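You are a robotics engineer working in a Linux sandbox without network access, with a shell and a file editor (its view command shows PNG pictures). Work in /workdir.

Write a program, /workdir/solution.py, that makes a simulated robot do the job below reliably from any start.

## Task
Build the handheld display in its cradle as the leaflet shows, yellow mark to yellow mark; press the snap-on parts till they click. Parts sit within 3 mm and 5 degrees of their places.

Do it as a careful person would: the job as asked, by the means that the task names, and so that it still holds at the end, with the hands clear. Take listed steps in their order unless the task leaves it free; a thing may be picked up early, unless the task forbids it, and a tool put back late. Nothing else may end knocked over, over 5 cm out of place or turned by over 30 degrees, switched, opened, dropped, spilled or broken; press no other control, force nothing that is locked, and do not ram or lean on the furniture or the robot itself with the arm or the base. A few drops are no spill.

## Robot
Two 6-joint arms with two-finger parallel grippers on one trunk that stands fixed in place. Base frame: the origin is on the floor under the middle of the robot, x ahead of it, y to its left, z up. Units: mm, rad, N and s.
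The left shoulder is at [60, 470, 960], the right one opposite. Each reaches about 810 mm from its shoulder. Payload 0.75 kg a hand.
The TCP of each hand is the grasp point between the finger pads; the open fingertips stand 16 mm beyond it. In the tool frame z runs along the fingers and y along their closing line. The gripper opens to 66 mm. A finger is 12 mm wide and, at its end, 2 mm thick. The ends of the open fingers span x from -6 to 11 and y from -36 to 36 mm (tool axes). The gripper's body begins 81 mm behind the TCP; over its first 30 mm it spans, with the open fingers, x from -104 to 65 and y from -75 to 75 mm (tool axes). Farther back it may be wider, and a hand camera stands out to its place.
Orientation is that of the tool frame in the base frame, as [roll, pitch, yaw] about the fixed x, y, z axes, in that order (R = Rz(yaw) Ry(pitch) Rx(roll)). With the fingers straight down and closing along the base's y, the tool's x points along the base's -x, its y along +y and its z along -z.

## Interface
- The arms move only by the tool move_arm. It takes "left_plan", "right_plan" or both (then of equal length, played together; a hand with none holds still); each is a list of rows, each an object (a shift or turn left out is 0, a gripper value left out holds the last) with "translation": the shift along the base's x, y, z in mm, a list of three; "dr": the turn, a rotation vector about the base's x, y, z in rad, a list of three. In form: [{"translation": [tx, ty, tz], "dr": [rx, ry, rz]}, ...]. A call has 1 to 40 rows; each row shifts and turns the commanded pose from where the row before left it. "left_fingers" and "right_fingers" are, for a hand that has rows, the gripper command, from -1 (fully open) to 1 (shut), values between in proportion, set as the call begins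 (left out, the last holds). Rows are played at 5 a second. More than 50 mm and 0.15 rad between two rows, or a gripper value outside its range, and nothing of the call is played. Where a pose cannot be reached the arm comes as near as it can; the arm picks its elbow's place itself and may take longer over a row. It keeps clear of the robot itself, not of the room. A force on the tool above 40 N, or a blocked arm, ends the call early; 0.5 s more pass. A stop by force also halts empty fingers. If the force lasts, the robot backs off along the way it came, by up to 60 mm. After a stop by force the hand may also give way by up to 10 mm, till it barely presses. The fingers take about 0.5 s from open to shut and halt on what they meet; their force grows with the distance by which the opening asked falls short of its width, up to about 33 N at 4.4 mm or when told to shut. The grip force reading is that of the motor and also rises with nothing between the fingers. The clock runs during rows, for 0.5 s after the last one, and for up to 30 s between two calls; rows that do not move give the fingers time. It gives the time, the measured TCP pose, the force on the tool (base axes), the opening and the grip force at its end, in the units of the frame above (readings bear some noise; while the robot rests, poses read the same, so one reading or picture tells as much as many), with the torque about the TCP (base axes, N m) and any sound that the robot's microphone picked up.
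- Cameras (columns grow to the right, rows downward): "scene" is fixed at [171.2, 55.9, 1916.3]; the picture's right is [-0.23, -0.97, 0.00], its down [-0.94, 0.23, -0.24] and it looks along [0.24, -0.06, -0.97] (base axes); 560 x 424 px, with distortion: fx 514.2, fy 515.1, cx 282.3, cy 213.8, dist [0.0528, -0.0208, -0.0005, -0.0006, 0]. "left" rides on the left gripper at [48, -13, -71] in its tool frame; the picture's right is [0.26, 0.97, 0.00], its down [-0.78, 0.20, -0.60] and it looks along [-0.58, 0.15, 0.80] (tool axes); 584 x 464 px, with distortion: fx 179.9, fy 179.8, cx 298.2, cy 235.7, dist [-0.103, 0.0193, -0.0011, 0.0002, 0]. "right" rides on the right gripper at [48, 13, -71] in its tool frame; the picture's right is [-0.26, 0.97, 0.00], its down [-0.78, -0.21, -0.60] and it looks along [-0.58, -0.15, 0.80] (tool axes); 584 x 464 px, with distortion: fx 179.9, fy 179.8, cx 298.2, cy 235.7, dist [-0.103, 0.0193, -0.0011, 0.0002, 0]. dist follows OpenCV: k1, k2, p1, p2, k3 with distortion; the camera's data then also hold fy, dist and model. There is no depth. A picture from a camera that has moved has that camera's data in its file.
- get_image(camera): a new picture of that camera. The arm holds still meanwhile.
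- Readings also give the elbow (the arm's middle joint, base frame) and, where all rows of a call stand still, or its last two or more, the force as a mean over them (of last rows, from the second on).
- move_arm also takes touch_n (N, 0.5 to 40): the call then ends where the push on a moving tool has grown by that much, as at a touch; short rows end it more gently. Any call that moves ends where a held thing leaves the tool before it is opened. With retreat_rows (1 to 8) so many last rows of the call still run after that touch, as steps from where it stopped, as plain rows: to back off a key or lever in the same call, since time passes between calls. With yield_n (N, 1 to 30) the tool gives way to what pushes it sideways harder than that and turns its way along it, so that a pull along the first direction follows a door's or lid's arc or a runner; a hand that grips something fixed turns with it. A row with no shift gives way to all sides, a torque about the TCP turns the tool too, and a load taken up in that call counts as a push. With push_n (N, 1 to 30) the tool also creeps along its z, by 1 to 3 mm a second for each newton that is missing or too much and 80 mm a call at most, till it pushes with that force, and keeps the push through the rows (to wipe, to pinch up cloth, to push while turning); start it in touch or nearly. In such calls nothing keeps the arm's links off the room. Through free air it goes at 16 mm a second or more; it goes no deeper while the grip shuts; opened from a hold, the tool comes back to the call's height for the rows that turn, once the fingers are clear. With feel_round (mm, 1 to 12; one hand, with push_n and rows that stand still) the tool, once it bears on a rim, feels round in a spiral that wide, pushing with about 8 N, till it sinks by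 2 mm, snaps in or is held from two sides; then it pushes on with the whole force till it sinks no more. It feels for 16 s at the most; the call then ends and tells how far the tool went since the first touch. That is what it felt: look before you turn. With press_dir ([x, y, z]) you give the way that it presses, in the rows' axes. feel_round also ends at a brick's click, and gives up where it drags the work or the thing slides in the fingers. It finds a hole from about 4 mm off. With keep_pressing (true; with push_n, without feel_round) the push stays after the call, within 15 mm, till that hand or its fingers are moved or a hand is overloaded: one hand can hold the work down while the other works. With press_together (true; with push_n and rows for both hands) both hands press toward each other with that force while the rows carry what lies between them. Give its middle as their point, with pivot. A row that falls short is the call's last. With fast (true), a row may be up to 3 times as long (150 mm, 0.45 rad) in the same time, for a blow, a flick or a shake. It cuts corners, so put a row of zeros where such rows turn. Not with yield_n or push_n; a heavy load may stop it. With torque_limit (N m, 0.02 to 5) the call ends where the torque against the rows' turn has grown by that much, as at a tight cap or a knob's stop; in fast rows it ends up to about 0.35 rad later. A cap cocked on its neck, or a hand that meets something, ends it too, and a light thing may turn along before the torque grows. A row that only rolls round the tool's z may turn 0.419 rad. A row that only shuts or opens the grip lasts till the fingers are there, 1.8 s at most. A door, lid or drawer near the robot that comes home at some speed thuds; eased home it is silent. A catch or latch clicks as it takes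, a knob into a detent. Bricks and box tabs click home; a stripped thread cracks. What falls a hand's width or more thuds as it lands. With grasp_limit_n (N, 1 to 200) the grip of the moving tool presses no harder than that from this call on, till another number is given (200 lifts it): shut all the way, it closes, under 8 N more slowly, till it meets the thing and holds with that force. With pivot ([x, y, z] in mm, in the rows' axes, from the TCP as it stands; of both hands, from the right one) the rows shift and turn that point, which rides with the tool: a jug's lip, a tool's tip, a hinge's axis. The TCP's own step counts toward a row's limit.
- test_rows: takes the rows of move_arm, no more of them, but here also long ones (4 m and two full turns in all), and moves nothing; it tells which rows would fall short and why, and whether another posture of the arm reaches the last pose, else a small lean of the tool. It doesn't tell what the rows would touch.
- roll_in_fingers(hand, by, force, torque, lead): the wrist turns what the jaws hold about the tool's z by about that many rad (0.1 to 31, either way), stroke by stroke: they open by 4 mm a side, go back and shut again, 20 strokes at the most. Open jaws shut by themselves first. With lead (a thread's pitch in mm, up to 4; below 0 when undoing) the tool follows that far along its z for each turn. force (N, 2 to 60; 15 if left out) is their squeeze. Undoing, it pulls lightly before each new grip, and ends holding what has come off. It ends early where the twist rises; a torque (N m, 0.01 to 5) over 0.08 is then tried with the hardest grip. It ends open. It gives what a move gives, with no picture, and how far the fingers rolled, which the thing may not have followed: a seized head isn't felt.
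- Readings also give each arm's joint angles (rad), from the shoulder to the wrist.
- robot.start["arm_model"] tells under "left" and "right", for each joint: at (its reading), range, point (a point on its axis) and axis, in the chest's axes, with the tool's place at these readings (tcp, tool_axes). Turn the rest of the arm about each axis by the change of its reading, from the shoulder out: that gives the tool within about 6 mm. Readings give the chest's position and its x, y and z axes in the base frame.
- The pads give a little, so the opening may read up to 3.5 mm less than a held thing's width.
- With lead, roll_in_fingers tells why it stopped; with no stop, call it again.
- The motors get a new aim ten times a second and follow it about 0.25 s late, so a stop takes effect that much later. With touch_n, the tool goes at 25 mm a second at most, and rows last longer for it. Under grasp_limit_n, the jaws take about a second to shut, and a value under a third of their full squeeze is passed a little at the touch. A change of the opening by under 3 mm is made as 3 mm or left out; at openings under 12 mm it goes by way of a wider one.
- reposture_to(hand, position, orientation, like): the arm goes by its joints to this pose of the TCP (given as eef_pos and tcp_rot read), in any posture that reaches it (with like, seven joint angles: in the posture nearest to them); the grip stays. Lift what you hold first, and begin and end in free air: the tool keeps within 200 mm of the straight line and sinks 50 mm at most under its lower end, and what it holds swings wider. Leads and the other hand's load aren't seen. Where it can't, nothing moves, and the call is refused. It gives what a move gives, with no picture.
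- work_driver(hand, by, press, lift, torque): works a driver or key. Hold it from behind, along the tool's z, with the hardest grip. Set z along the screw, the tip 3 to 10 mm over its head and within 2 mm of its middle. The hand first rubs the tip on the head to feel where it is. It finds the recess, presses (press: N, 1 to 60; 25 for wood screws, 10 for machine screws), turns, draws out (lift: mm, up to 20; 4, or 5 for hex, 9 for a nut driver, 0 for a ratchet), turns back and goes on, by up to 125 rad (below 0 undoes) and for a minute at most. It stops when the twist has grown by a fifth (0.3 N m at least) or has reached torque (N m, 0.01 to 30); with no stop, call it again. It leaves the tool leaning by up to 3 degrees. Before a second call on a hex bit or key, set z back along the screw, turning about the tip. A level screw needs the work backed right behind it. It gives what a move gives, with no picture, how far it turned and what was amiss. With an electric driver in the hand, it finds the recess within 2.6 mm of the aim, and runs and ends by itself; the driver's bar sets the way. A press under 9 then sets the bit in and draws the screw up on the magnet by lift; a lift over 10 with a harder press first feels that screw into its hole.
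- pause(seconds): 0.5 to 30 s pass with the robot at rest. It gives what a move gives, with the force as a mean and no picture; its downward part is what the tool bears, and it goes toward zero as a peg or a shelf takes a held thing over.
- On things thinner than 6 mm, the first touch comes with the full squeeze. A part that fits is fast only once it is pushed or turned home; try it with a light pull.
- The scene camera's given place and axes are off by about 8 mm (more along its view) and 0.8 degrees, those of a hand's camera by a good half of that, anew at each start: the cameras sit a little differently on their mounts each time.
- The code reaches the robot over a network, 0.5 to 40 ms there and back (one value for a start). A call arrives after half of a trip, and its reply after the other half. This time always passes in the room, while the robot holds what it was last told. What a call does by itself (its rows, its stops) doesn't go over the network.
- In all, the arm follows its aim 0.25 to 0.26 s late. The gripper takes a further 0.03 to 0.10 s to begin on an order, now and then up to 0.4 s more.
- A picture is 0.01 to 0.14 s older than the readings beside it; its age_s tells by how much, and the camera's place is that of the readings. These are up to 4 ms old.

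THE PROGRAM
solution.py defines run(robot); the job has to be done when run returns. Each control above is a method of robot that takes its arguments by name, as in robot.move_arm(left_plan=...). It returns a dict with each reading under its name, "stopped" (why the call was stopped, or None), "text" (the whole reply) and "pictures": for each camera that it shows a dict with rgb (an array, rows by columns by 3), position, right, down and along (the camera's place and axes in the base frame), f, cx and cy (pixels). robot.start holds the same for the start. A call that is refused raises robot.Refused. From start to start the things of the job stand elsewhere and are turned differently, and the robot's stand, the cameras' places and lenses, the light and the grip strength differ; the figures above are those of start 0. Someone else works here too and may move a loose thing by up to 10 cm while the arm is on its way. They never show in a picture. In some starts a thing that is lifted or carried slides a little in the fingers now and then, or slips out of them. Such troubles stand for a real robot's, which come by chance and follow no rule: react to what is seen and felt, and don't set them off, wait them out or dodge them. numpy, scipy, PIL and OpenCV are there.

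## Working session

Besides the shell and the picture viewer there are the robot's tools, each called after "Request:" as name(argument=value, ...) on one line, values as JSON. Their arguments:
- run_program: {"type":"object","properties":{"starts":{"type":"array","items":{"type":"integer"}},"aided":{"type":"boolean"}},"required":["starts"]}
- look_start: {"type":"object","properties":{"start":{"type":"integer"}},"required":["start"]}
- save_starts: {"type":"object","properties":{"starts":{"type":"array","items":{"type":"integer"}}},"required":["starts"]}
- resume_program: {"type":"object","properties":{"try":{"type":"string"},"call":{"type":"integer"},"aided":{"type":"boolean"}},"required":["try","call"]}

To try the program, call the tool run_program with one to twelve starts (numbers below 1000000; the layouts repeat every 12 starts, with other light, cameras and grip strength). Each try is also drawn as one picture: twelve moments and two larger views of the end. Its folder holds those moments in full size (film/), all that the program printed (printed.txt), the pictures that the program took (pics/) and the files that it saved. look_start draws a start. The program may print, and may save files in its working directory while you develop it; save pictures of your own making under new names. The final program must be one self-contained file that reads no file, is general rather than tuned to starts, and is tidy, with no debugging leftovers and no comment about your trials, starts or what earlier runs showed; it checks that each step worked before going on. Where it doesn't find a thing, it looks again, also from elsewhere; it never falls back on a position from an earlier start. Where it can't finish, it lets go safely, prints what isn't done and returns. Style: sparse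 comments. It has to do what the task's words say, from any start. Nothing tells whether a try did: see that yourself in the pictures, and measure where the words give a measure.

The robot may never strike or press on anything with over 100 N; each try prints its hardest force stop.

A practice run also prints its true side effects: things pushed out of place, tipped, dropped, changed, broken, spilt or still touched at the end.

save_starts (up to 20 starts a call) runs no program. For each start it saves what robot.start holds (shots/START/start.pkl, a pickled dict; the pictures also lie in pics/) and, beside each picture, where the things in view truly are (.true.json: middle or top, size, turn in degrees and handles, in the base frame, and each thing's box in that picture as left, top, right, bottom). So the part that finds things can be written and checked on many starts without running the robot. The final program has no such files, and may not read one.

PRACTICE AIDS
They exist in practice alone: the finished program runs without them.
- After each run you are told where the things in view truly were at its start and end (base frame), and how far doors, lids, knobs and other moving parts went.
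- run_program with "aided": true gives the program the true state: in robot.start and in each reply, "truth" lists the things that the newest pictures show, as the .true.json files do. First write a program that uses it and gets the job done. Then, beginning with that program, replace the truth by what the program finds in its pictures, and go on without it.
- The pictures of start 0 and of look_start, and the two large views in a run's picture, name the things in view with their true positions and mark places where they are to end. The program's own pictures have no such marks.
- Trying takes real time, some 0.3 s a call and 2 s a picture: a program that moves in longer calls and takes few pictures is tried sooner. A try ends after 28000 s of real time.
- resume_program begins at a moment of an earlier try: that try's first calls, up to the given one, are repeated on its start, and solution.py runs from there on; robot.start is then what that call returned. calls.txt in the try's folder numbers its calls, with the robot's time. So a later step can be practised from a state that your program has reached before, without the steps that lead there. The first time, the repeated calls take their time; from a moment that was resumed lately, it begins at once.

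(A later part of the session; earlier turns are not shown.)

```bash
cd /workdir && cat src/d_vision.py; cat mk.sh devjob.py edit.py
```

```text
# ---------------------------------------------------------------- fitting models to pictures

class View:
    """A picture, its lens and the best known pose of its camera."""
    lenses = {}

    def __init__(self, picture):
        self.rgb = np.asarray(picture["rgb"], np.float32)
        self.f = np.array([picture["f"], picture.get("fy", picture["f"])])
        self.c = np.array([picture["cx"], picture["cy"]])
        self.dist = np.array(picture.get("dist", [0] * 5), float)
        self.size = np.array(self.rgb.shape[1::-1])
        axes = np.array([picture["right"], picture["down"], picture["along"]], float).T
        self.T = pose(picture["position"], Rotation.from_matrix(axes).as_matrix())
        self.blurred = {}

    def pixels(self, q):
        z = np.maximum(q[..., 2], 0.2 * norm(q[..., :2]) + 1e-6)
        x, y = q[..., 0] / z, q[..., 1] / z
        k1, k2, p1, p2, k3 = self.dist
        r = x * x + y * y
        gain = 1 + r * (k1 + r * (k2 + r * k3))
        return np.stack([x * gain + 2 * p1 * x * y + p2 * (r + 2 * x * x),
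                         y * gain + 2 * p2 * x * y + p1 * (r + 2 * y * y)], -1) * self.f + self.c

    def project(self, pts):
        return self.pixels(apply(inv(self.T), pts))

    def rays(self, uv):
        key = (*self.f, *self.c, *self.dist)
        if key not in self.lenses:
            grid = np.stack(np.meshgrid(*map(np.arange, self.size)), -1).reshape(-1, 1, 2).astype(np.float32)
            K = np.array([[self.f[0], 0, self.c[0]], [0, self.f[1], self.c[1]], [0, 0, 1]])
            xy = cv2.undistortPointsIter(grid, K, self.dist, None, None, (cv2.TERM_CRITERIA_COUNT, 30, 0))
            self.lenses[key] = xy.reshape(*self.size[::-1], 2)
        xy = lookup(self.lenses[key], uv).astype(float)
        d = np.concatenate([xy, np.ones_like(xy[..., :1])], -1) @ self.T[:3, :3].T
        return d / norm(d)[..., None]

    def shows(self, uv, margin=3):
        """The gripper's body may fill the lowest fifth of a picture."""
        return ((uv > margin) & (uv < self.size * [1, 0.8] - 1 - margin)).all(-1)

    def image(self, scale):
        if scale not in self.blurred:
            self.blurred[scale] = cv2.GaussianBlur(self.rgb, (0, 0), 0.6 * scale) if scale > 1 else self.rgb
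        return self.blurred[scale]


def lookup(image, uv):
    pts = np.asarray(uv, np.float32).reshape(-1, 2)
    padded = np.vstack([pts, np.zeros((1024 - len(pts) % 1024, 2), np.float32)]).reshape(-1, 1024, 2)
    out = cv2.remap(image, padded, None, cv2.INTER_LINEAR, borderMode=cv2.BORDER_REPLICATE)
    return out.reshape(-1, *image.shape[2:])[:len(pts)].reshape(*np.shape(uv)[:-1], *image.shape[2:])


class Edges:
    """The visible edge points of the bodies in `group`, each with the colour profile expected across it."""
    TAPS = np.arange(-3.25, 3.3, 0.5)

    def __init__(self, view, group, others=(), scale=1, most=900):
        self.view, self.scale, eye = view, scale, view.T[:3, 3]
        parts = []
        for index, (shape, T) in enumerate(group):
            sight = shape.pts - apply(inv(T), eye)
            k = np.flatnonzero(shape.sharp | ((shape.n0 * sight).sum(1) * (shape.n1 * sight).sum(1) < 0))
            parts.append(np.c_[apply(T, shape.pts[k]), shape.along[k] @ T[:3, :3].T, np.full(len(k), index), k])
        parts = np.vstack(parts)
        parts = parts[view.shows(view.project(parts[:, :3]), 4 * scale)]
        scene = [*group, *others]
        sight = parts[:, :3] - eye
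        parts = parts[cast(scene, eye, sight / norm(sight)[:, None])[0] > norm(sight) - 0.7]
        uv = view.project(parts[:, :3])
        tangent = (view.project(parts[:, :3] + 0.01 * parts[:, 3:6]) - uv) * 100
        length = norm(tangent) + 1e-6
        spacing = max(2.0 * scale, length.sum() / most)
        keep = np.diff(np.cumsum(np.minimum(length / spacing, 1)) // 1, prepend=0) > 0
        parts, uv, tangent = parts[keep], uv[keep], (tangent / length[:, None])[keep]
        normal = tangent[:, ::-1] * [1, -1]

        taps = uv[:, None] + normal[:, None] * self.TAPS[:, None] * scale
        depth, colour, owner = cast(scene, eye, view.rays(taps).reshape(-1, 3))
        depth, owner = depth.reshape(-1, 14), owner.reshape(-1, 14)
        far = norm(parts[:, :3] - eye)[:, None]
        own = ((owner == parts[:, 6:7]) & (np.abs(depth - far) < 0.03 * scale * far))[:, 6:8].any(1)
        covered = ((owner >= len(group)) & (depth < far - 1) | (owner == -2)).any(1) | ~view.shows(taps, 0).all(1)
        colour = colour.reshape(-1, 14, 3)
        step = norm(colour[:, 7] - colour[:, 6])
        slope = gaussian_filter1d(np.diff(colour, axis=1), 1.7, axis=1, mode="constant")
        k = own & ~covered & (step > 8)
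        self.pts, self.source = parts[k, :3], parts[k, 6:].astype(int)
        self.uv, self.normal, self.tangent, self.slope = uv[k], normal[k], tangent[k], slope[k]
        self.contrast = np.sqrt((self.slope ** 2).sum((1, 2)))
        self.weight = self.contrast / (self.contrast + 25)

    def response(self, reach):
        """How well each profile matches the picture at shifts of half a scaled pixel, within +-reach steps."""
        along = np.arange(-reach - 6.5, reach + 7) * 0.5 * self.scale
        line = self.uv[:, None] + self.normal[:, None] * along[:, None]
        image = self.view.image(self.scale)
        seen = sum(lookup(image, line + self.tangent[:, None] * k * self.scale) for k in (-0.8, 0, 0.8)) / 3
        seen = sliding_window_view(np.diff(seen, axis=1), 13, axis=1)
        window = np.exp(-0.5 * (np.arange(-6, 7) / 4.0) ** 2).astype(np.float32)
        match = np.einsum("nscw,nwc->ns", seen, (self.slope * window[:, None]).astype(np.float32))
        energy = np.einsum("nscw,w->ns", seen * seen, window)
        expected = np.sqrt(np.einsum("nwc,w->n", self.slope ** 2, window))[:, None]
        match = match / expected / np.sqrt(energy + 4 + (0.2 * expected) ** 2)
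        return np.where(self.view.shows(line[:, 6:-7], 0), match, 0)

    def bleed(self):
        """Which way, and how much, each edge is pushed by a bright side that is overexposed."""
        behind, ahead = (lookup(self.view.rgb, self.uv + side * 2.5 * self.normal).mean(1) for side in SIDES)
        return np.clip((behind - ahead) / 60, -1, 1) * np.clip((np.maximum(behind, ahead) - 225) / 25, 0.25, 1)

    def jacobian(self, frame):
        """Pixels across each edge for a small twist of the group in `frame`."""
        local = apply(inv(frame), self.pts)
        steps = np.diag([0.01] * 3 + [1e-4] * 3)
        return np.stack([((self.view.project(apply(frame @ twist(d), local)) - self.uv) * self.normal).sum(1) / d.sum()
                         for d in steps], 1)


def peaks(table, centre, width):
    """Per row: place (in steps from the middle) and height of the best peak near `centre`."""
    reach = table.shape[1] // 2
    steps = np.arange(-reach, reach + 1)
    is_peak = np.zeros(table.shape, bool)
    is_peak[:, 1:-1] = (table[:, 1:-1] >= table[:, :-2]) & (table[:, 1:-1] > table[:, 2:])
    best = np.where(is_peak, table * np.exp(-0.5 * ((steps - centre[:, None]) / width) ** 2), 0).argmax(1)
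    best, rows = np.clip(best, 1, 2 * reach - 1), np.arange(len(table))
    a, b, c = table[rows, best - 1], table[rows, best], table[rows, best + 1]
    return (best - reach + np.clip(0.5 * (a - c) / np.minimum(a - 2 * b + c, -1e-6), -1, 1),
            np.where(is_peak[rows, best], np.maximum(b, 0), 0))


def search(table, J, weight, spread):
    """The twist within the prior `spread` that puts most edges on a response."""
    reach, rows, rng = table.shape[1] // 2, np.arange(len(table)), np.random.default_rng(0)
    gain = np.pad(np.maximum(table, 0) ** 2 * weight[:, None], ((0, 0), (1, 1))) / weight.sum()
    gain, J = gaussian_filter1d(gain, 1.0, axis=1), (J @ spread).astype(np.float32)
    best = np.zeros((1, 6))
    for width in (1.1, 0.45, 0.2, 0.08):
        trial = np.vstack([best, best[rng.integers(len(best), size=1200)] + width * rng.standard_normal((1200, 6))])
        index = np.clip(np.rint(trial.astype(np.float32) @ J.T).astype(int) + reach + 1, 0, 2 * reach + 2)
        best = trial[np.argsort(0.004 * (trial ** 2).sum(1) - gain[rows, index].sum(1))[:12]]
    return spread @ best[0]


BLEED = 0.8


class Fit:
    """Moves `group` as one body till its edges lie on the picture's.

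    `doubt` is the covariance of a twist in `frame` beforehand. The picture alone says: info @ twist = pull.
    """

    def __init__(self, view, group, frame, doubt, others=()):
        doubt = doubt + np.diag([1e-4] * 3 + [1e-8] * 3)
        prior, spread = np.linalg.inv(doubt), root(doubt)
        self.frame, self.score, self.count = frame, 0.0, 0
        play = norm(spread[:3]).max() * view.f[0] / norm(frame[:3, 3] - view.T[:3, 3])
        size = np.ptp(view.project(np.vstack([apply(T, s.corners) for s, T in group])), axis=0).min()
        scales = (4, 2, 1, 1) if play > 6 and size > 60 else (2, 1, 1) if play > 1.5 and size > 25 else (1, 1)
        for stage, scale in enumerate(scales):
            move = self.frame @ inv(frame)
            edges = Edges(view, [(s, move @ T) for s, T in group], others, scale, 350 if scale > 1 else 800)
            self.count = len(edges.pts)
            if self.count < 5:
                self.score = 0.0
                break
            J = edges.jacobian(self.frame) * 2 / scale
            reach = int(np.clip(2.6 * norm(J @ spread).max(), 8, 40)) if stage == 0 else 8
            table = edges.response(reach)
            if group[0][0].glossy:
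                table = np.maximum(table, -0.75 * table)
            d = np.r_[search(table, J, edges.weight, spread) if stage == 0 else np.zeros(6), BLEED]
            J, belief = np.c_[J, edges.bleed() / scale], block_diag(prior, BLEED ** -2)
            expected = np.r_[-untwist(inv(frame) @ self.frame), BLEED]
            for width in (3.0, 2.5, 2.0, 1.5, 1.5):
                at, height = peaks(table, J @ d, 1.5 * width)
                w = edges.weight * height ** 2 / (1 + ((at - J @ d) / width) ** 2) ** 2 * min(1.0, 60 / self.count)
                info = (J.T * w) @ J
                d = np.linalg.solve(info + belief, (J.T * w) @ at + belief @ expected)
            self.frame = self.frame @ twist(d[:6])
            self.info = info[:6, :6] - np.outer(info[6, :6], info[6, :6]) / (info[6, 6] + belief[6, 6])
            self.pull = (self.info + prior) @ untwist(inv(frame) @ self.frame)
            self.edges, self.miss, self.bled = edges, (at - J @ d) * scale / 2, d[6]
            self.agree = height * np.exp(-0.5 * (self.miss / (0.9 * scale)) ** 2)
            self.score = float(self.agree @ edges.weight / edges.weight.sum())


def tint(rgb):
    rgb = np.asarray(rgb, float) + 15
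    return rgb / rgb.sum(-1, keepdims=True) - 1 / 3


def colours(view, shape, T, others):
    """Seen and expected colours at points on a body, and which points lie on it and which beside it."""
    uv = view.project(apply(T, shape.corners))
    low, high = uv.min(0), uv.max(0)
    uv = np.stack(np.meshgrid(*np.linspace(low - 4, high + 4, 40).T), -1).reshape(-1, 2)
    uv = uv[view.shows(uv)]
    _, expected, owner = cast([(shape, T), *others], view.T[:3, 3], view.rays(uv))
    return lookup(view.rgb, uv), expected, owner == 0, (owner != 0) & (expected.max(1) > 20)


def shaded(view, shape, T, others):
    """The shape as dim as it looks in the shadow of the fingers."""
    seen, expected, on, _ = colours(view, shape, T, others)
    shape = copy(shape)
    if on.sum() > 60:
        shape.light = np.clip(np.median(seen[on].sum(1) / expected[on].sum(1)), 0.2, 1)
    return shape


def likeness(view, shape, T, others):
    seen, expected, on, beside = colours(view, shape, T, others)
    if on.sum() < 60:
        return 0.0
    light = np.log((seen.sum(1) + 60) / (expected.sum(1) + 60))
    seen, expected = tint(seen), tint(expected)
    strength = np.clip((seen * expected).sum(1) / (norm(expected) ** 2 + 1e-6), 0.55, 1.4)
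    match = np.exp(-(norm(seen - strength[:, None] * expected) / 0.07) ** 2 - (light / 0.9) ** 2)
    _, hue, share = np.unique(np.rint(expected[on] * 7) @ (1, 10, 100), return_inverse=True, return_counts=True)
    return np.average(match[on], weights=share[hue] ** -0.6) * (0.5 + 0.5 * match[beside].sum() / max(beside.sum(), 1))


def slopes(image):
    """Colour gradients along x and y, of unit length where they are strong."""
    image = cv2.GaussianBlur(np.asarray(image, np.float32), (0, 0), 1.0)
    gx, gy = cv2.Sobel(image, -1, 1, 0, scale=1 / 8), cv2.Sobel(image, -1, 0, 1, scale=1 / 8)
    size = np.sqrt((gx * gx + gy * gy).sum(2, keepdims=True) + 12)
    return gx / size, gy / size


def sketch(bodies, eye, centre, cells):
    """The colours that `eye` would see through a level grid round `centre`."""
    rays = np.stack([*np.meshgrid(cells, cells), np.zeros((len(cells),) * 2)], -1).reshape(-1, 3) + centre - eye
    return cast(bodies, eye, rays / norm(rays)[:, None])[1].reshape(len(cells), -1, 3).astype(np.float32)


def sightings(view, shape, foot, ground, period, count):
    """The flat poses at which the body best matches the picture, laid out on the plane of the body's top."""
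    radius, eye, top = norm(shape.corners[:, :2]).max(), view.T[:3, 3], foot + shape.face
    step = float(np.clip(radius / 14, 1.3, 4))
    half, reach = int(radius / step) + (4 if period else 9), 1.1 * (eye[2] - top) + radius
    cells, span = np.arange(-half, half + 1) * step, np.arange(-reach - 8 * step, reach + 8 * step, step)
    pts = np.stack([*np.meshgrid(eye[0] + span, eye[1] + span), np.full((len(span),) * 2, top)], -1)
    uv, mask = view.project(pts), np.ones(view.rgb.shape[:2], np.float32)
    for solid, U in ((solid, U) for s, U in view.fingers for solid in s.solids):
        cv2.fillConvexPoly(mask, cv2.convexHull(view.project(apply(U, solid.pts)).astype(np.int32)), 0)
    clear = (view.shows(uv) * lookup(cv2.erode(mask, np.ones((9, 9))), uv))[..., None]
    seen = [g * clear for g in slopes(lookup(view.image(2 if step > 2 else 1), uv))]
    pts = pts[half:-half, half:-half]
    best, turn = np.zeros(pts.shape[:2], np.float32), np.zeros(pts.shape[:2])

    def match(plan, rows, columns):
        model = slopes(plan)
        window = np.s_[rows[0]:rows[-1] + len(cells), columns[0]:columns[-1] + len(cells)]
        return (sum(cv2.matchTemplate(a[window], b, cv2.TM_CCORR) for a, b in zip(seen, model))
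                / (np.square(model).sum() + 10))

    def bodies(x, y):
        return [(shape, flat(x, y, foot)), *((s, flat(x, y, foot) @ U) for s, U in ground)]

    everywhere = np.arange(len(pts))
    if period:
        plan = sketch(bodies(0, 0), np.array([0, 0, top + 3000]), (0, 0, top), cells)
        for yaw in np.arange(0, period, 2 * step / radius):
            M = cv2.getRotationMatrix2D((half, half), -yaw / DEG, 1)
            score = match(cv2.warpAffine(plan, M, plan.shape[:2], borderMode=cv2.BORDER_REPLICATE), *[everywhere] * 2)
            best, turn = np.maximum(best, score), np.where(score > best, yaw, turn)
    else:
        for rows, columns in product(np.array_split(everywhere, 6), repeat=2):
            centre = pts[rows[len(rows) // 2], columns[len(columns) // 2]]
            best[np.ix_(rows, columns)] = match(sketch(bodies(*centre[:2]), eye, centre, cells), rows, columns)
    found = []
    for _ in range(count):
        row, column = np.unravel_index(best.argmax(), best.shape)
        if best[row, column] > 0.15:
            found.append(flat(*pts[row, column, :2], foot, turn[row, column]))
        cv2.circle(best, (int(column), int(row)), int(0.6 * radius / step) + 3, 0, -1)
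    return found


#!/bin/bash
# mk.sh LAST [checkpoint] [extra.py]
cd /workdir
{ for f in src/*.py; do cat $f; echo; echo; done; cat devjob.py; echo "LAST=$1; RESUME='${2:+/workdir/runs/$2}'"; [ -n "$3" ] && cat $3; } > solution.py
python3 -B -c "import solution"
import pickle as _pk, os as _os, time as _tm
np.set_printoptions(precision=1,suppress=True,linewidth=200)
class Log:
    def __init__(s,robot,n=0):
        s.r=robot; s.start=robot.start; s.Refused=robot.Refused; s.f=open('log.pkl','wb'); s.n=n; s.tag=''
        s.put('start',{},robot.start)
    def put(s,name,k,r):
        s.last=r
        _pk.dump((s.n,name,s.tag,k,r),s.f); s.f.flush(); s.n+=1
    def __getattr__(s,name):
        def call(**k):
            r=getattr(s.r,name)(**k); s.put(name,k,r)
            t=r.get('text','')
            for key in ('sound','Sound','hear','click'):
                if key in t: say('   TEXT',[l for l in t.split('\n') if key in l][:2]);break
            return r
        return call
ALLENDS=False;LOG=None;_F=None;_V=None
def say(*a):
    global _F
    if _F is None: _F=open('say.txt','w')
    print(LOG.n-1 if LOG else '',*a,file=_F,flush=True)
def _ids():
    d={id(v):('g',k) for k,v in globals().items() if isinstance(v,type) and v.__module__==Job.__module__}
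    d.update({id(v):('s',k) for k,v in SHAPES.items()});d[id(LOG)]=('r',0)
    d.update({id(v[1]):('w',k) for k,v in WAITING.items() if v[1]})
    return d
def save(job,name):
    ids=_ids()
    class P(_pk.Pickler):
        def persistent_id(s,o): return ('t',STEPS.index(o)) if isinstance(o,Step) else ('n',0) if isinstance(o,(Fit,View)) else ids.get(id(o))
    with open('cp_%s.pkl'%name,'wb') as f:
        _pk.dump(LOG.n-1,f);P(f).dump(job)
    say('CHECKPOINT',name)
def restore(path):
    class U(_pk.Unpickler):
        def persistent_load(s,p): return {'t':STEPS.__getitem__,'g':lambda k:globals()[k],'s':SHAPES.get,'r':lambda k:LOG,'w':lambda k:WAITING[k][1],'n':lambda k:None}[p[0]](p[1])
    with open(path,'rb') as f:
        n=_pk.load(f);job=U(f).load()
    if LOG: LOG.n=n+1
    return job
_measure=Scene.measure
def _m(self,arm,view,thing,*a,**k):
    global _V
    thing.surprise=0;T0=thing.pose();t=_tm.time()
    ok=_measure(self,arm,view,thing,*a,**k);f=thing.fit
    say('     see',thing.kind,'OK' if ok else 'NO','%.2f n%d s%.0f'%(f.score,f.count,thing.surprise),untwist(inv(T0)@f.frame)*[1,1,1,1e3,1e3,1e3])
    if _V is None: _V=open('fits.pkl','wb')
    if f.count>=5: _pk.dump((LOG.n-1,arm.side,thing.kind,ok,f.edges.uv+f.edges.normal*0,f.agree,view.T,f.frame,arm.hand(),arm.opening,[(t.kind,t.pose()) for t in self.things]),_V);_V.flush()
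    return ok
Scene.measure=_m
def run(robot):
    global LOG
    LOG=robot=Log(robot)
    if 'arm_model' in robot.start and not RESUME:
        job=Job(robot);job.prepare();first=0
    else:
        job=restore(RESUME);first=int(RESUME.split('_')[-1][:-4].strip('p'))
    main(job,first)
def truth(*word):
    return [(t['name'][-9:],t['centre'],t.get('yaw'),t.get('tilt')) for t in LOG.last.get('truth',[]) if any(w in t['name'] for w in word)]
def main(job,first):
    for k in range(first,LAST):
        save(job,k);job.install(STEPS[k])
    save(job,LAST)
    for arm in job.arms: job.park(arm)
def sub(f,*pairs):
    import glob
    f=glob.glob('/workdir/src/%s_*.py'%f)[0] if len(f)==1 else f
    s=open(f).read()
    for a,b in pairs:
        assert s.count(a)>=1,(f,a)
        s=s.replace(a,b)
    open(f,'w').write(s)
def cut(f,a,b,new):
    import glob
    f=glob.glob('/workdir/src/%s_*.py'%f)[0] if len(f)==1 else f
    s=open(f).read();i=s.index(a);j=s.index(b,i) if b else len(s)
    open(f,'w').write(s[:i]+new+s[j:])
```

View /workdir/start0/pics/000_scene.png

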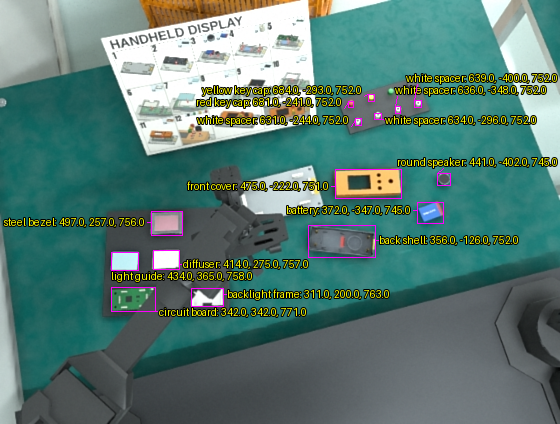

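```bash
cd /workdir && ls; ls runs | tail -30; cat t35.py; cat t32.py; cat lib.py; du -sh runs; df -h /workdir | tail -1
```

```text
armfit.py
calib8.py
cmp.py
devjob.py
devlog.py
devtools.py
edit.py
exp1.py
exp10.py
exp11.py
exp12.py
exp13.py
exp2.py
exp3.py
exp4.py
exp5.py
exp6.py
exp7.py
exp8.py
exp9.py
fing1.py
fing2.py
fing3.py
kin.py
lib.py
m_cover.py
m_rest.py
m_shell.py
mdl.py
mk.sh
ov.py
pics
plot3.py
plot5.py
r1.py
r2.py
r3.py
r4.py
r5.py
replay.py
runs
shots
show.py
solution.py
src
start0
t1.py
t10.py
t11.py
t12.py
t13.py
t14.py
t15.py
t16.py
t17.py
t18.py
t19.py
t2.py
t20.py
t21.py
t22.py
t23.py
t24.py
t25.py
t26.py
t27.py
t28.py
t29.py
t3.py
t30.py
t31.py
t32.py
t33.py
t34.py
t35.py
t4.py
t5.py
t6.py
t7.py
t8.py
t9.py
tmp
016_start110
017_start108
017_start109
018_start108
018_start109
019_start108
020_start108
020_start109
021_start109
022_start109
023_start109
023_start110
023_start111
024_start112
024_start113
024_start114
024_start115
025_start113
026_start116
026_start117
026_start118
026_start119
027_start120
027_start121
027_start122
027_start123
027_start124
027_start125
027_start126
027_start127
import pickle,numpy as np,sys
from scipy.optimize import least_squares
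np.set_printoptions(precision=2,suppress=True,linewidth=200)
D=pickle.load(open('tmp/calls.pkl','rb'))
for o in D: o['s']=-o['F']@o['J'][:3,:3]/230
seqs=[];cur=[]
for z,a,b in zip(D,D[1:],D[2:]):
    if a['run']==b['run'] and a['side']==b['side'] and b['nudge'] and not b['stop'] and a['c'] is not None and b['c'] is not None and b['F'][2]<5:
        cur=(cur or [z,a])+[b]
    else:
        if len(cur)>3 and cur[0]['side']==cur[1]['side']: seqs.append(cur)
        cur=[]
N=len(seqs);M=max(map(len,seqs))
def arr(k): return np.array([[S[min(t,len(S)-1)][k] if S[min(t,len(S)-1)][k] is not None else S[1][k] for t in range(M)] for S in seqs])
q,c,s,J,p=arr('q')*1e3,arr('c')*1e3,arr('s'),arr('J')[:,:,:3]/1e3,arr('p')
ok=np.array([[2<=t<len(S) for t in range(M)] for S in seqs])
sg=np.array([1 if S[0]['side']=='left' else -1 for S in seqs])
r=p[:,1,:2]-np.c_[60+0*sg,470*sg];r/=np.linalg.norm(r,axis=1)[:,None]
B=np.zeros((N,3,3));B[:,0,:2]=r;B[:,1,0]=-r[:,1];B[:,1,1]=r[:,0];B[:,2,2]=1
J=np.einsum('nij,ntjk->ntik',B,J)
def model(x,use=1):
    P,G,C,L=x[:24].reshape(4,6);mid,blend,bias,k0,rev,b0=x[24:30]
    u=P*np.clip((q[:,1]-q[:,0])/k0,-1,1);u[:,1]=P[1]
    if use: u[:,2]+=b0*(s[:,1,2]-mid-u[:,2])
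    E=np.zeros((N,M,6));inn=np.zeros(N)
    for t in range(2,M):
        dc=c[:,t]-c[:,t-1];dq=q[:,t]-q[:,t-1]
        X=u+dc+rev*inn[:,None]*[0,-.45,1,0,-.55,0]
        pred=G*(X-np.clip(X,-P,P))+C*X;pred[:,1]=np.maximum(pred[:,1]+bias,0)
        E[:,t]=pred-dq
        u=u+dc-dq
        lim=P+np.abs(dq)*(1/np.maximum(G,.3)-1)*L
        slid=np.clip(np.abs(dq)/x[30:36],0,1)
        u=np.clip(u,-lim,lim);u+=slid*(np.sign(dq)*lim-u)*x[36]
        inn=use*blend*(s[:,t,2]-mid-u[:,2]);u[:,2]+=inn
    return E
def cart(E): return np.einsum('ntij,ntj->nti',J,E)[ok]
x0=np.r_[2.7,15,7.5,2.5,3.8,2.8,[.9]*6,[.02]*6,[1]*6,-2,.6,0,3,0,.6,[2]*6,.5]
for use in (0,1):
    f=least_squares(lambda x:np.r_[(cart(model(x,use))*[1,1,.4]).ravel(),(model(x,use)[ok]*.08).ravel(),(x-x0)/(np.abs(x0)+.5)*.7],x0,loss='soft_l1',max_nfev=30)
    e=cart(model(f.x,use));print(use,'sd',e.std(0),'p99',np.percentile(np.abs(e),99,axis=0),model(f.x,use)[ok].std(0));print(f.x[:24].reshape(4,6),f.x[24:])
x=x0.copy();x[6:12]=1;x[12:18]=0;e=cart(model(x,0));print('old',e.std(0),np.percentile(np.abs(e),99,axis=0))
E=model(f.x,1);pickle.dump((f.x,E[ok],(c[:,1:]-c[:,:-1])[ok[:,1:]],(q[:,1:]-q[:,:-1])[ok[:,1:]]),open('tmp/armfit.pkl','wb'))
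e=cart(E);dz=-np.einsum('ntj,ntj->nt',J[:,1:,2],c[:,1:]-c[:,:-1])[ok[:,1:]];de=np.abs((c[:,1:]-c[:,:-1])[ok[:,1:]][:,2])
for lo,hi in((-9,0),(0,1),(1,2),(2,3),(3,9)):
    m=(dz>lo)&(dz<=hi)&(de<5);print(lo,hi,m.sum(),e[m].mean(0),e[m].std(0))
for lo,hi in((0,2),(2,5),(5,10),(10,20),(20,99)):
    m=(de>lo)&(de<=hi);print('elbow',lo,hi,m.sum(),e[m].mean(0),e[m].std(0))
# placements: down / touch / truth
import sys,re
from lib import *
kinds=sys.argv[2].split(',')
TN={'light guide':'light guide','diffuser':'diffuser','screen':'screen','bezel':'bezel','frame':'frame','battery':'battery','speaker':'speaker','spacer':'spacer','board':'board','cover':'cover','shell':'shell','red cap':'red key','yellow cap':'yellow key','green cap':'green key','knob':'wheel'}
for d in sorted(glob.glob('runs/'+sys.argv[1]+'*')):
    T={e[0]:e[4].get('truth',[]) for e in loadlog(d)};cur=None;line=''
    def tr(n):
        for m in range(n,n+8):
            c=[t for t in T.get(m,[]) if TN[cur] in t['name'] and np.hypot(t['centre'][0]-500,t['centre'][1]+10)<110]
            if c: return ' >> '+' '.join('%d,%d,%d t%d'%(*t['centre'],t['tilt']) for t in c)
        return ''
    for l in open(d+'/say.txt'):
        l=re.sub(r'\[ ','[',re.sub(' +',' ',l.strip()));m=re.match(r'(\d+) (.*)',l)
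        if not m: continue
        n,t=int(m[1]),m[2]
        k=re.match(r'([a-z ]+) (left|right) \[',t)
        if k and k[1] in TN or t.startswith('CHECKP'):
            if line and cur in kinds: print(line)
            cur=k[1] if k else None;line=d[-3:]+' %d %s:'%(n,cur)
        elif cur:
            w=t.split()
            if w[0] in('down','felt'): line+=' %s %s'%(w[0],' '.join(re.findall(r'-?[\d.]+',t)[:3]))
            if w[0]=='touch': line+=' touch '+re.findall(r'-?[\d.]+',t)[2]
            if w[0]=='rubbed': line+=' rub '+re.findall(r'-?[\d.]+',t)[2]
            if w[0]=='TEXT': line+=' SNAP'
            if w[0]=='left': line+=' left '+w[1][0]+' '+' '.join(re.findall(r'-?[\d.]+',t)[:3])+tr(n)
            if w[0]=='TROUBLE': line+=' !!'+t[8:]+tr(n)
    if line and cur in kinds: print(line)
import numpy as np, cv2, json, pickle
from scipy.spatial.transform import Rotation as Rot
def loadcam(p):
    d=json.load(open(p.replace('.png','.json')))
    d['rgb']=cv2.imread(p)[:,:,::-1].copy()
    return d
def KD(c):
    return np.array([[c['f'],0,c['cx']],[0,c['fy'],c['cy']],[0,0,1.]]),np.array(c['dist'],float)
def camR(c):
    return np.array([c['right'],c['down'],c['along']],float).T
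def ray(c,uv):
    K,D=KD(c)
    p=cv2.undistortPointsIter(np.array(uv,float).reshape(-1,1,2),K,D,None,None,(cv2.TERM_CRITERIA_COUNT,50,0)).reshape(-1,2)
    return np.c_[p,np.ones(len(p))]@camR(c).T
def onz(c,uv,z):
    r=ray(c,uv);o=np.array(c['position'])
    return o+r*((z-o[2])/r[:,2])[:,None]
def proj(c,P):
    K,D=KD(c)
    q=(np.array(P,float).reshape(-1,3)-np.array(c['position']))@camR(c)
    return cv2.projectPoints(q,np.zeros(3),np.zeros(3),K,D)[0].reshape(-1,2)
import glob
def rundir(n):
    return sorted(glob.glob('/workdir/runs/%03d_*'%n))[0] if isinstance(n,int) else n
def loadlog(n):
    out=[]
    with open(rundir(n)+'/log.pkl','rb') as f:
        while True:
            try: out.append(pickle.load(f))
            except Exception: break
    return out
def Rm(rpy): return Rot.from_euler('xyz',rpy).as_matrix()
def sheet(ims,cols,path,scale=1):
    ims=[cv2.resize(i,None,fx=scale,fy=scale,interpolation=cv2.INTER_CUBIC) if scale!=1 else i for i in ims]
    h=max(i.shape[0] for i in ims);w=max(i.shape[1] for i in ims)
    rows=(len(ims)+cols-1)//cols
    o=np.zeros((rows*h,cols*w,3),np.uint8)
    for k,i in enumerate(ims): o[k//cols*h:k//cols*h+i.shape[0],k%cols*w:k%cols*w+i.shape[1]]=i
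    cv2.imwrite(path,o[:,:,::-1])
def plot(panels,path,W=1500,H=170):
    cols=[(0,0,200),(200,0,0),(0,140,0),(0,140,200),(160,0,160),(90,90,90)]
    out=[]
    for P in panels:
        im=np.full((H,W,3),255,np.uint8)
        P=[np.array(s,float) for s in P]; P=[np.c_[np.arange(len(s)),s] if s.ndim==1 else s for s in P]
        A=np.vstack(P);lo=np.nanmin(A,0);hi=np.nanmax(A,0)+1e-9
        f=lambda s:np.c_[50+(s[:,0]-lo[0])/(hi[0]-lo[0])*(W-60),H-8-(s[:,1]-lo[1])/(hi[1]-lo[1])*(H-16)]
        st=10**np.floor(np.log10((hi[1]-lo[1])/2.0));st*= 1 if (hi[1]-lo[1])/st<8 else 2 if (hi[1]-lo[1])/st<14 else 5
        for v in np.arange(np.ceil(lo[1]/st)*st,hi[1],st):
            y=int(f(np.array([[0,v]]))[0,1]);cv2.line(im,(50,y),(W,y),(220,220,220));cv2.putText(im,'%g'%round(v,4),(2,y+4),0,0.4,(0,0,0))
        for s,c in zip(P,cols):
            q=f(s).astype(np.int32);cv2.polylines(im,[q],False,c,1,cv2.LINE_AA)
            for x in q: cv2.circle(im,tuple(map(int,x)),1,c,-1)
        im[-1]=0;out.append(im)
    cv2.imwrite(path,np.vstack(out))
def pics(n):
    out=[];last=None
    for i,name,tag,a,r in loadlog(n):
        if 'left_eef_pos' in r: last=r
        if name=='get_image':
            h=a['camera'];p=dict(r['pictures'][h]);p.update(n=i,tag=tag,hand=h,read=last);out.append(p)
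    return out
def crop(im,x0,y0,x1,y1,s=3,gamma=1.0,grid=20):
    c=im[y0:y1,x0:x1]
    c=(255*(c/255.)**gamma).astype(np.uint8)
    c=cv2.resize(c,None,fx=s,fy=s,interpolation=cv2.INTER_CUBIC)
    if grid:
        for x in range(-(-x0//grid)*grid,x1,grid):
            X=int((x-x0+.5)*s);cv2.line(c,(X,0),(X,6),(255,255,0));cv2.putText(c,str(x),(X-10,17),0,.35,(255,255,0))
        for y in range(-(-y0//grid)*grid,y1,grid):
            Y=int((y-y0+.5)*s);cv2.line(c,(0,Y),(6,Y),(255,255,0));cv2.putText(c,str(y),(8,Y+4),0,.35,(255,255,0))
    return c
3.2G	runs
/dev/vda        252G  4.8G   77G   6% /
```

```bash
cd /workdir && time python3 t35.py 2>&1 | tail -22; cat exp12.py exp13.py
```

```text
0 sd [0.56 0.45 1.04] p99 [1.94 1.51 2.82] [0.85 1.79 2.15 3.34 1.79 3.53]
[[ 2.76 28.02  6.88  1.76  3.36  3.4 ]
 [ 0.68  0.85  0.85  0.77  0.66  0.86]
 [ 0.11  0.02  0.07  0.12  0.18  0.08]
 [ 0.29  0.36  0.76  0.36  0.1   0.44]] [-2.    0.6   0.02  4.09  0.    0.6   1.61 10.56  2.2   2.77  2.95  2.62  0.74]
1 sd [0.53 0.45 1.02] p99 [1.69 1.51 2.68] [0.85 1.8  2.04 3.34 1.77 3.54]
[[ 2.74 23.55  7.46  2.09  3.99  3.43]
 [ 0.68  0.86  0.83  0.74  0.65  0.86]
 [ 0.11  0.01  0.08  0.16  0.2   0.09]
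 [ 0.42  0.42  0.46  0.31  0.13  0.47]] [-2.52  0.22  0.02  3.88 -0.43  0.42  1.53  6.68  2.65  2.88  2.88  2.43  0.66]
old [0.66 0.51 1.15] [2.27 1.68 3.36]
-9 0 119 [-0.06 -0.01  0.06] [0.32 0.5  0.47]
0 1 451 [-0.04 -0.02 -0.08] [0.35 0.37 0.64]
1 2 349 [-0.04 -0.01 -0.14] [0.43 0.38 0.96]
2 3 1446 [-0.    0.    0.04] [0.45 0.42 0.89]
3 9 453 [-0.01  0.02 -0.1 ] [0.44 0.47 0.92]
elbow 0 2 2195 [-0.02  0.01 -0.05] [0.4  0.41 0.85]
elbow 2 5 623 [-0.   -0.02  0.06] [0.5  0.45 0.86]
elbow 5 10 256 [ 0.05 -0.06  0.33] [0.66 0.48 1.01]
elbow 10 20 73 [-0.32  0.07 -0.83] [1.05 0.47 3.2 ]
elbow 20 99 300 [ 0.07 -0.04  0.18] [0.91 0.65 1.21]
ALLENDS=True
def main(job,first):
    c=job.built['cradle']
    for k in ('shell','board'):
        t=copy(c);t.T=c.T@pose((0,0,10 if k=='shell' else 26.8));job.built[k]=t
    seats=dict(job.built)
    rng=np.random.default_rng()
    job.inspect=lambda arm,thing=None,least=.4:job.measure(arm,arm.look(),thing,job.slack(thing),least)
    for step in (STEPS[rng.integers(14,17)],STEPS[17],STEPS[3]):
        thing=next(t for t in job.things if t.kind==step.kind);arm=job.arms[1];W=step.kind.split()[0].replace('knob','wheel')
        try:
            ways=job.headings(arm,step,thing,thing.T,33,wide(step));h=min(ways,key=ways.get)
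            job.take(arm,step,thing,h*DEG,33*DEG);job.inspect(arm,thing)
            yaw=bearing(arm,job.free_spot(thing))+rng.uniform(-1,1)
            job.set_down(arm,step,thing,leaning(yaw+np.pi,-42*DEG));say('LAID foot towards',yaw/DEG,truth(W))
            for _ in range(3):
                job.find(step,thing);say('FOUND',thing.kind,thing.T[:3,3],yaw_of(thing.T)/DEG,truth(W))
                if thing.kind==step.kind: break
                if np.cos(yaw_of(thing.T)-yaw)>0: thing.T=thing.T@flat(0,0,0,np.pi)
                job.stand_up(step,thing);say('STOOD',truth(W))
            ways=job.headings(arm,step,thing,thing.T,30,wide(step));h=min(ways,key=ways.get)
            job.take(arm,step,thing,h*DEG,30*DEG);job.inspect(arm,thing)
            fs=job.free_spot;job.free_spot=lambda t:apply(c.T,(40*rng.uniform(-1,1),0,8.5))
            job.set_down(arm,step,thing,leaning(bearing(arm,c.T[:3,3])+.4,30*DEG));job.free_spot=fs;say('AWAY',truth(W))
        except Trouble as e: say('TROUBLE',e);job.recover(step,thing)
def main(job,first):
    for k in range(first,LAST):
        save(job,k);job.install(STEPS[k])
        if k in (1,2):
            th=job.built[STEPS[k].kind];arm=job.arms[1]
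            n=arm.snaps
            h=yaw_of(arm.hand()@pose((0,0,0),rotation((np.pi,0,0))))
            hd=np.arctan2(*(inv(th.T)[:3,:3]@arm.hand()[:3,0])[1::-1])
            job.touch(arm,th,0,th.shape.face,hd,30*DEG);arm.press(TIP)
            say('PROBE',STEPS[k].kind,arm.snaps-n,truth('batt','speak'))
            job.jostle();job.rise(arm)
    save(job,LAST)
    for arm in job.arms: job.park(arm)
real	0m20.200s
user	0m28.395s
sys	0m0.302s
```

```bash
cd /workdir && python3 t32.py 027 'shell,speaker,battery,spacer,board,frame,light guide,diffuser,screen,bezel,cover,red cap,yellow cap,green cap,knob' | cut -c1-230 | grep -E '^(120|122|123) '
```

```text
120 46 shell: down -0.8 0.1 0.3 left T -0.3 -0.1 0.1 >> 500,-10,762 t0
120 84 speaker: down -0.1 -0.3 0.5 left T -0. -0.2 0. >> 500,-39,759 t0 touch 0.5
120 139 battery: down 0. 0.6 -0.1 left T 0.3 0.1 -0. >> 501,11,760 t0 touch 1.3 SNAP
120 192 spacer: felt 0.5 1. 9.2 down 1.1 -0.2 9.2 left T -0.1 0.1 0.1 >> 486,51,760 t0
120 237 spacer: felt 6.4 7.1 8.2 down 9.4 -1.9 8.2 left F -0. 0. -0. >> 486,51,760 t0 521,58,773 t64 !!the spacer does not sit right >> 486,51,760 t0 521,58,773 t64 !!no grip on the tipped spacer is within reach >> 486,51,760 t0 5
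122 46 shell: down 0.2 0.5 0.2 left T 0.3 0.4 0.1 >> 500,-10,762 t0
122 86 speaker: felt 0.6 2. 2. down 2.1 -0.1 2. felt -1.2 0.5 0.2 down 0.2 1.3 0.2 left T -0.4 -0. 0.2 >> 500,-39,759 t0 touch 0.5
122 157 battery: down -0.2 0.1 0.4 left T 0.5 -0.1 -0.2 >> 500,11,760 t0 touch 1.6 SNAP
122 212 spacer: down -1.2 0.5 6. left T 0.4 0.1 0.1 >> 485,49,760 t0
122 257 spacer: down 0. -0.1 7.4 left T 0. 0.2 -0.1 >> 516,50,760 t0 486,50,760 t0
122 303 spacer: down 0.1 -0.8 6.4 left T 0.2 -0. 0. >> 484,-70,760 t0 514,49,760 t0 484,50,760 t0
122 346 spacer: down 0.8 -0.4 6.9 left T 0.2 0.3 0. >> 486,-69,760 t0 515,50,760 t0 516,-70,760 t0 485,50,760 t0
122 389 board: down 0. -1.1 0.4 left T 0.1 -0.8 -0.2 >> 499,-10,781 t0
122 424 frame: down 1.2 2.5 1.9 left T 0. 0.6 1.3 >> 501,9,776 t0 touch 0.4 SNAP left T -0.2 0.1 0.2 >> 499,11,775 t0
122 487 light guide: down 2. 0.5 2.6 touch 0.8 rub 0.6 left T -0. -0.1 0. >> 499,11,776 t0
122 542 diffuser: down 2.1 -0. 4.3 touch 16.2 rub 0.4 left T -0. -0.1 0.1 >> 498,12,778 t0
122 588 screen: down 1.8 1.8 2.8 touch 1.7 rub 0.3 left T -0.2 -0.3 -0. >> 499,11,779 t0
122 638 bezel: down 0.8 0.3 1.4 left T 0.1 0. 0.8 >> 500,10,781 t0 touch 0.9 SNAP left T -0. -0.1 0.1 >> 499,10,779 t0
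122 705 cover: down -0.7 0.3 15.4 down -0.4 0.5 1.3 left T -0. 0.1 0.5 >> 500,-9,776 t0 touch 2.2 SNAP left T 0. 0. 0. >> 500,-9,775 t0
122 790 red cap: SNAP felt 2.5 2. -3.1 down 1.4 -0.3 -1.5 left T -0. -0. 0. >> 516,-37,793 t0
122 839 yellow cap: SNAP felt 2.5 1.9 -3.9 down 0.7 0.1 -2.4 left T 0. 0. -0. >> 500,-37,793 t0
122 883 green cap: SNAP felt 2.8 2.3 -1.4 down 3.3 1.5 -1.4 left T -0.1 0.1 -0. >> 485,-36,793 t0
122 927 knob: felt -1.3 0.3 0.4 down -0. 1.4 0.4 left T -0.1 -0.5 0.7 touch 6.9 SNAP SNAP left T 0.1 -0. 0.1
123 46 shell: down -0.5 -0.1 0.2 left T -0.3 -0.1 0.2 >> 500,-10,762 t0
123 88 speaker: down 1.4 -1.2 0.8 left T -0.2 0.5 0.2 >> 501,-39,759 t0 touch -0.3
123 147 battery: down -4.3 1.5 1.8 down -1.5 1.7 1.8 down -0.4 0.5 2.1 !!the battery does not go in >> 501,11,760 t1
123 234 battery: down 1.5 -0.1 -0.1 left T 0.6 -0.1 -0.2 >> 501,10,760 t0 touch 1.1 SNAP
123 289 spacer: felt -0.4 -0.8 3.9 down 0.6 0.3 10.7 left T -0.4 -0. 0.1 >> 485,51,760 t0
123 338 spacer: down 0.8 -0.3 7.2 left T 0.1 0.1 0. >> 485,51,760 t0 516,51,760 t0
123 388 spacer: down 0. -0.3 6.9 left T 0.4 -0.1 0. >> 484,51,760 t0 514,50,760 t0 484,-70,760 t0
123 433 spacer: down 0.8 -1. 7.4 left T -0. 0.3 0. >> 516,-69,760 t0 485,51,760 t0 515,51,760 t0 486,-69,760 t0
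123 477 board: down -0.7 -1.4 1.2 left T -0.1 -0.8 -0.1 >> 499,-9,781 t0
123 514 frame: down 0.6 0. 2. left T 0.2 0.1 1.3 >> 499,11,776 t0 touch 0.3 SNAP left T -0. 0.2 0.2 >> 499,10,775 t0
123 578 light guide: down 1.9 4.7 3.9 touch 2.7 rub 2.8 left T -0. -0.5 0.2 >> 505,9,779 t10
123 629 diffuser: down 1.6 0.3 9.6 down 2. 0.9 11.9 down -1.7 7.8 8.9 !!the diffuser does not go in >> 511,11,787 t6
123 711 diffuser: !!the part slipped from the fingers
123 736 diffuser: !!the part slipped from the fingers
123 762 diffuser: !!the diffuser is not in the fingers
123 788 diffuser: !!the diffuser is not in the fingers
123 813 diffuser: !!the part slipped from the fingers
123 838 diffuser: !!the diffuser is not in the fingers
```

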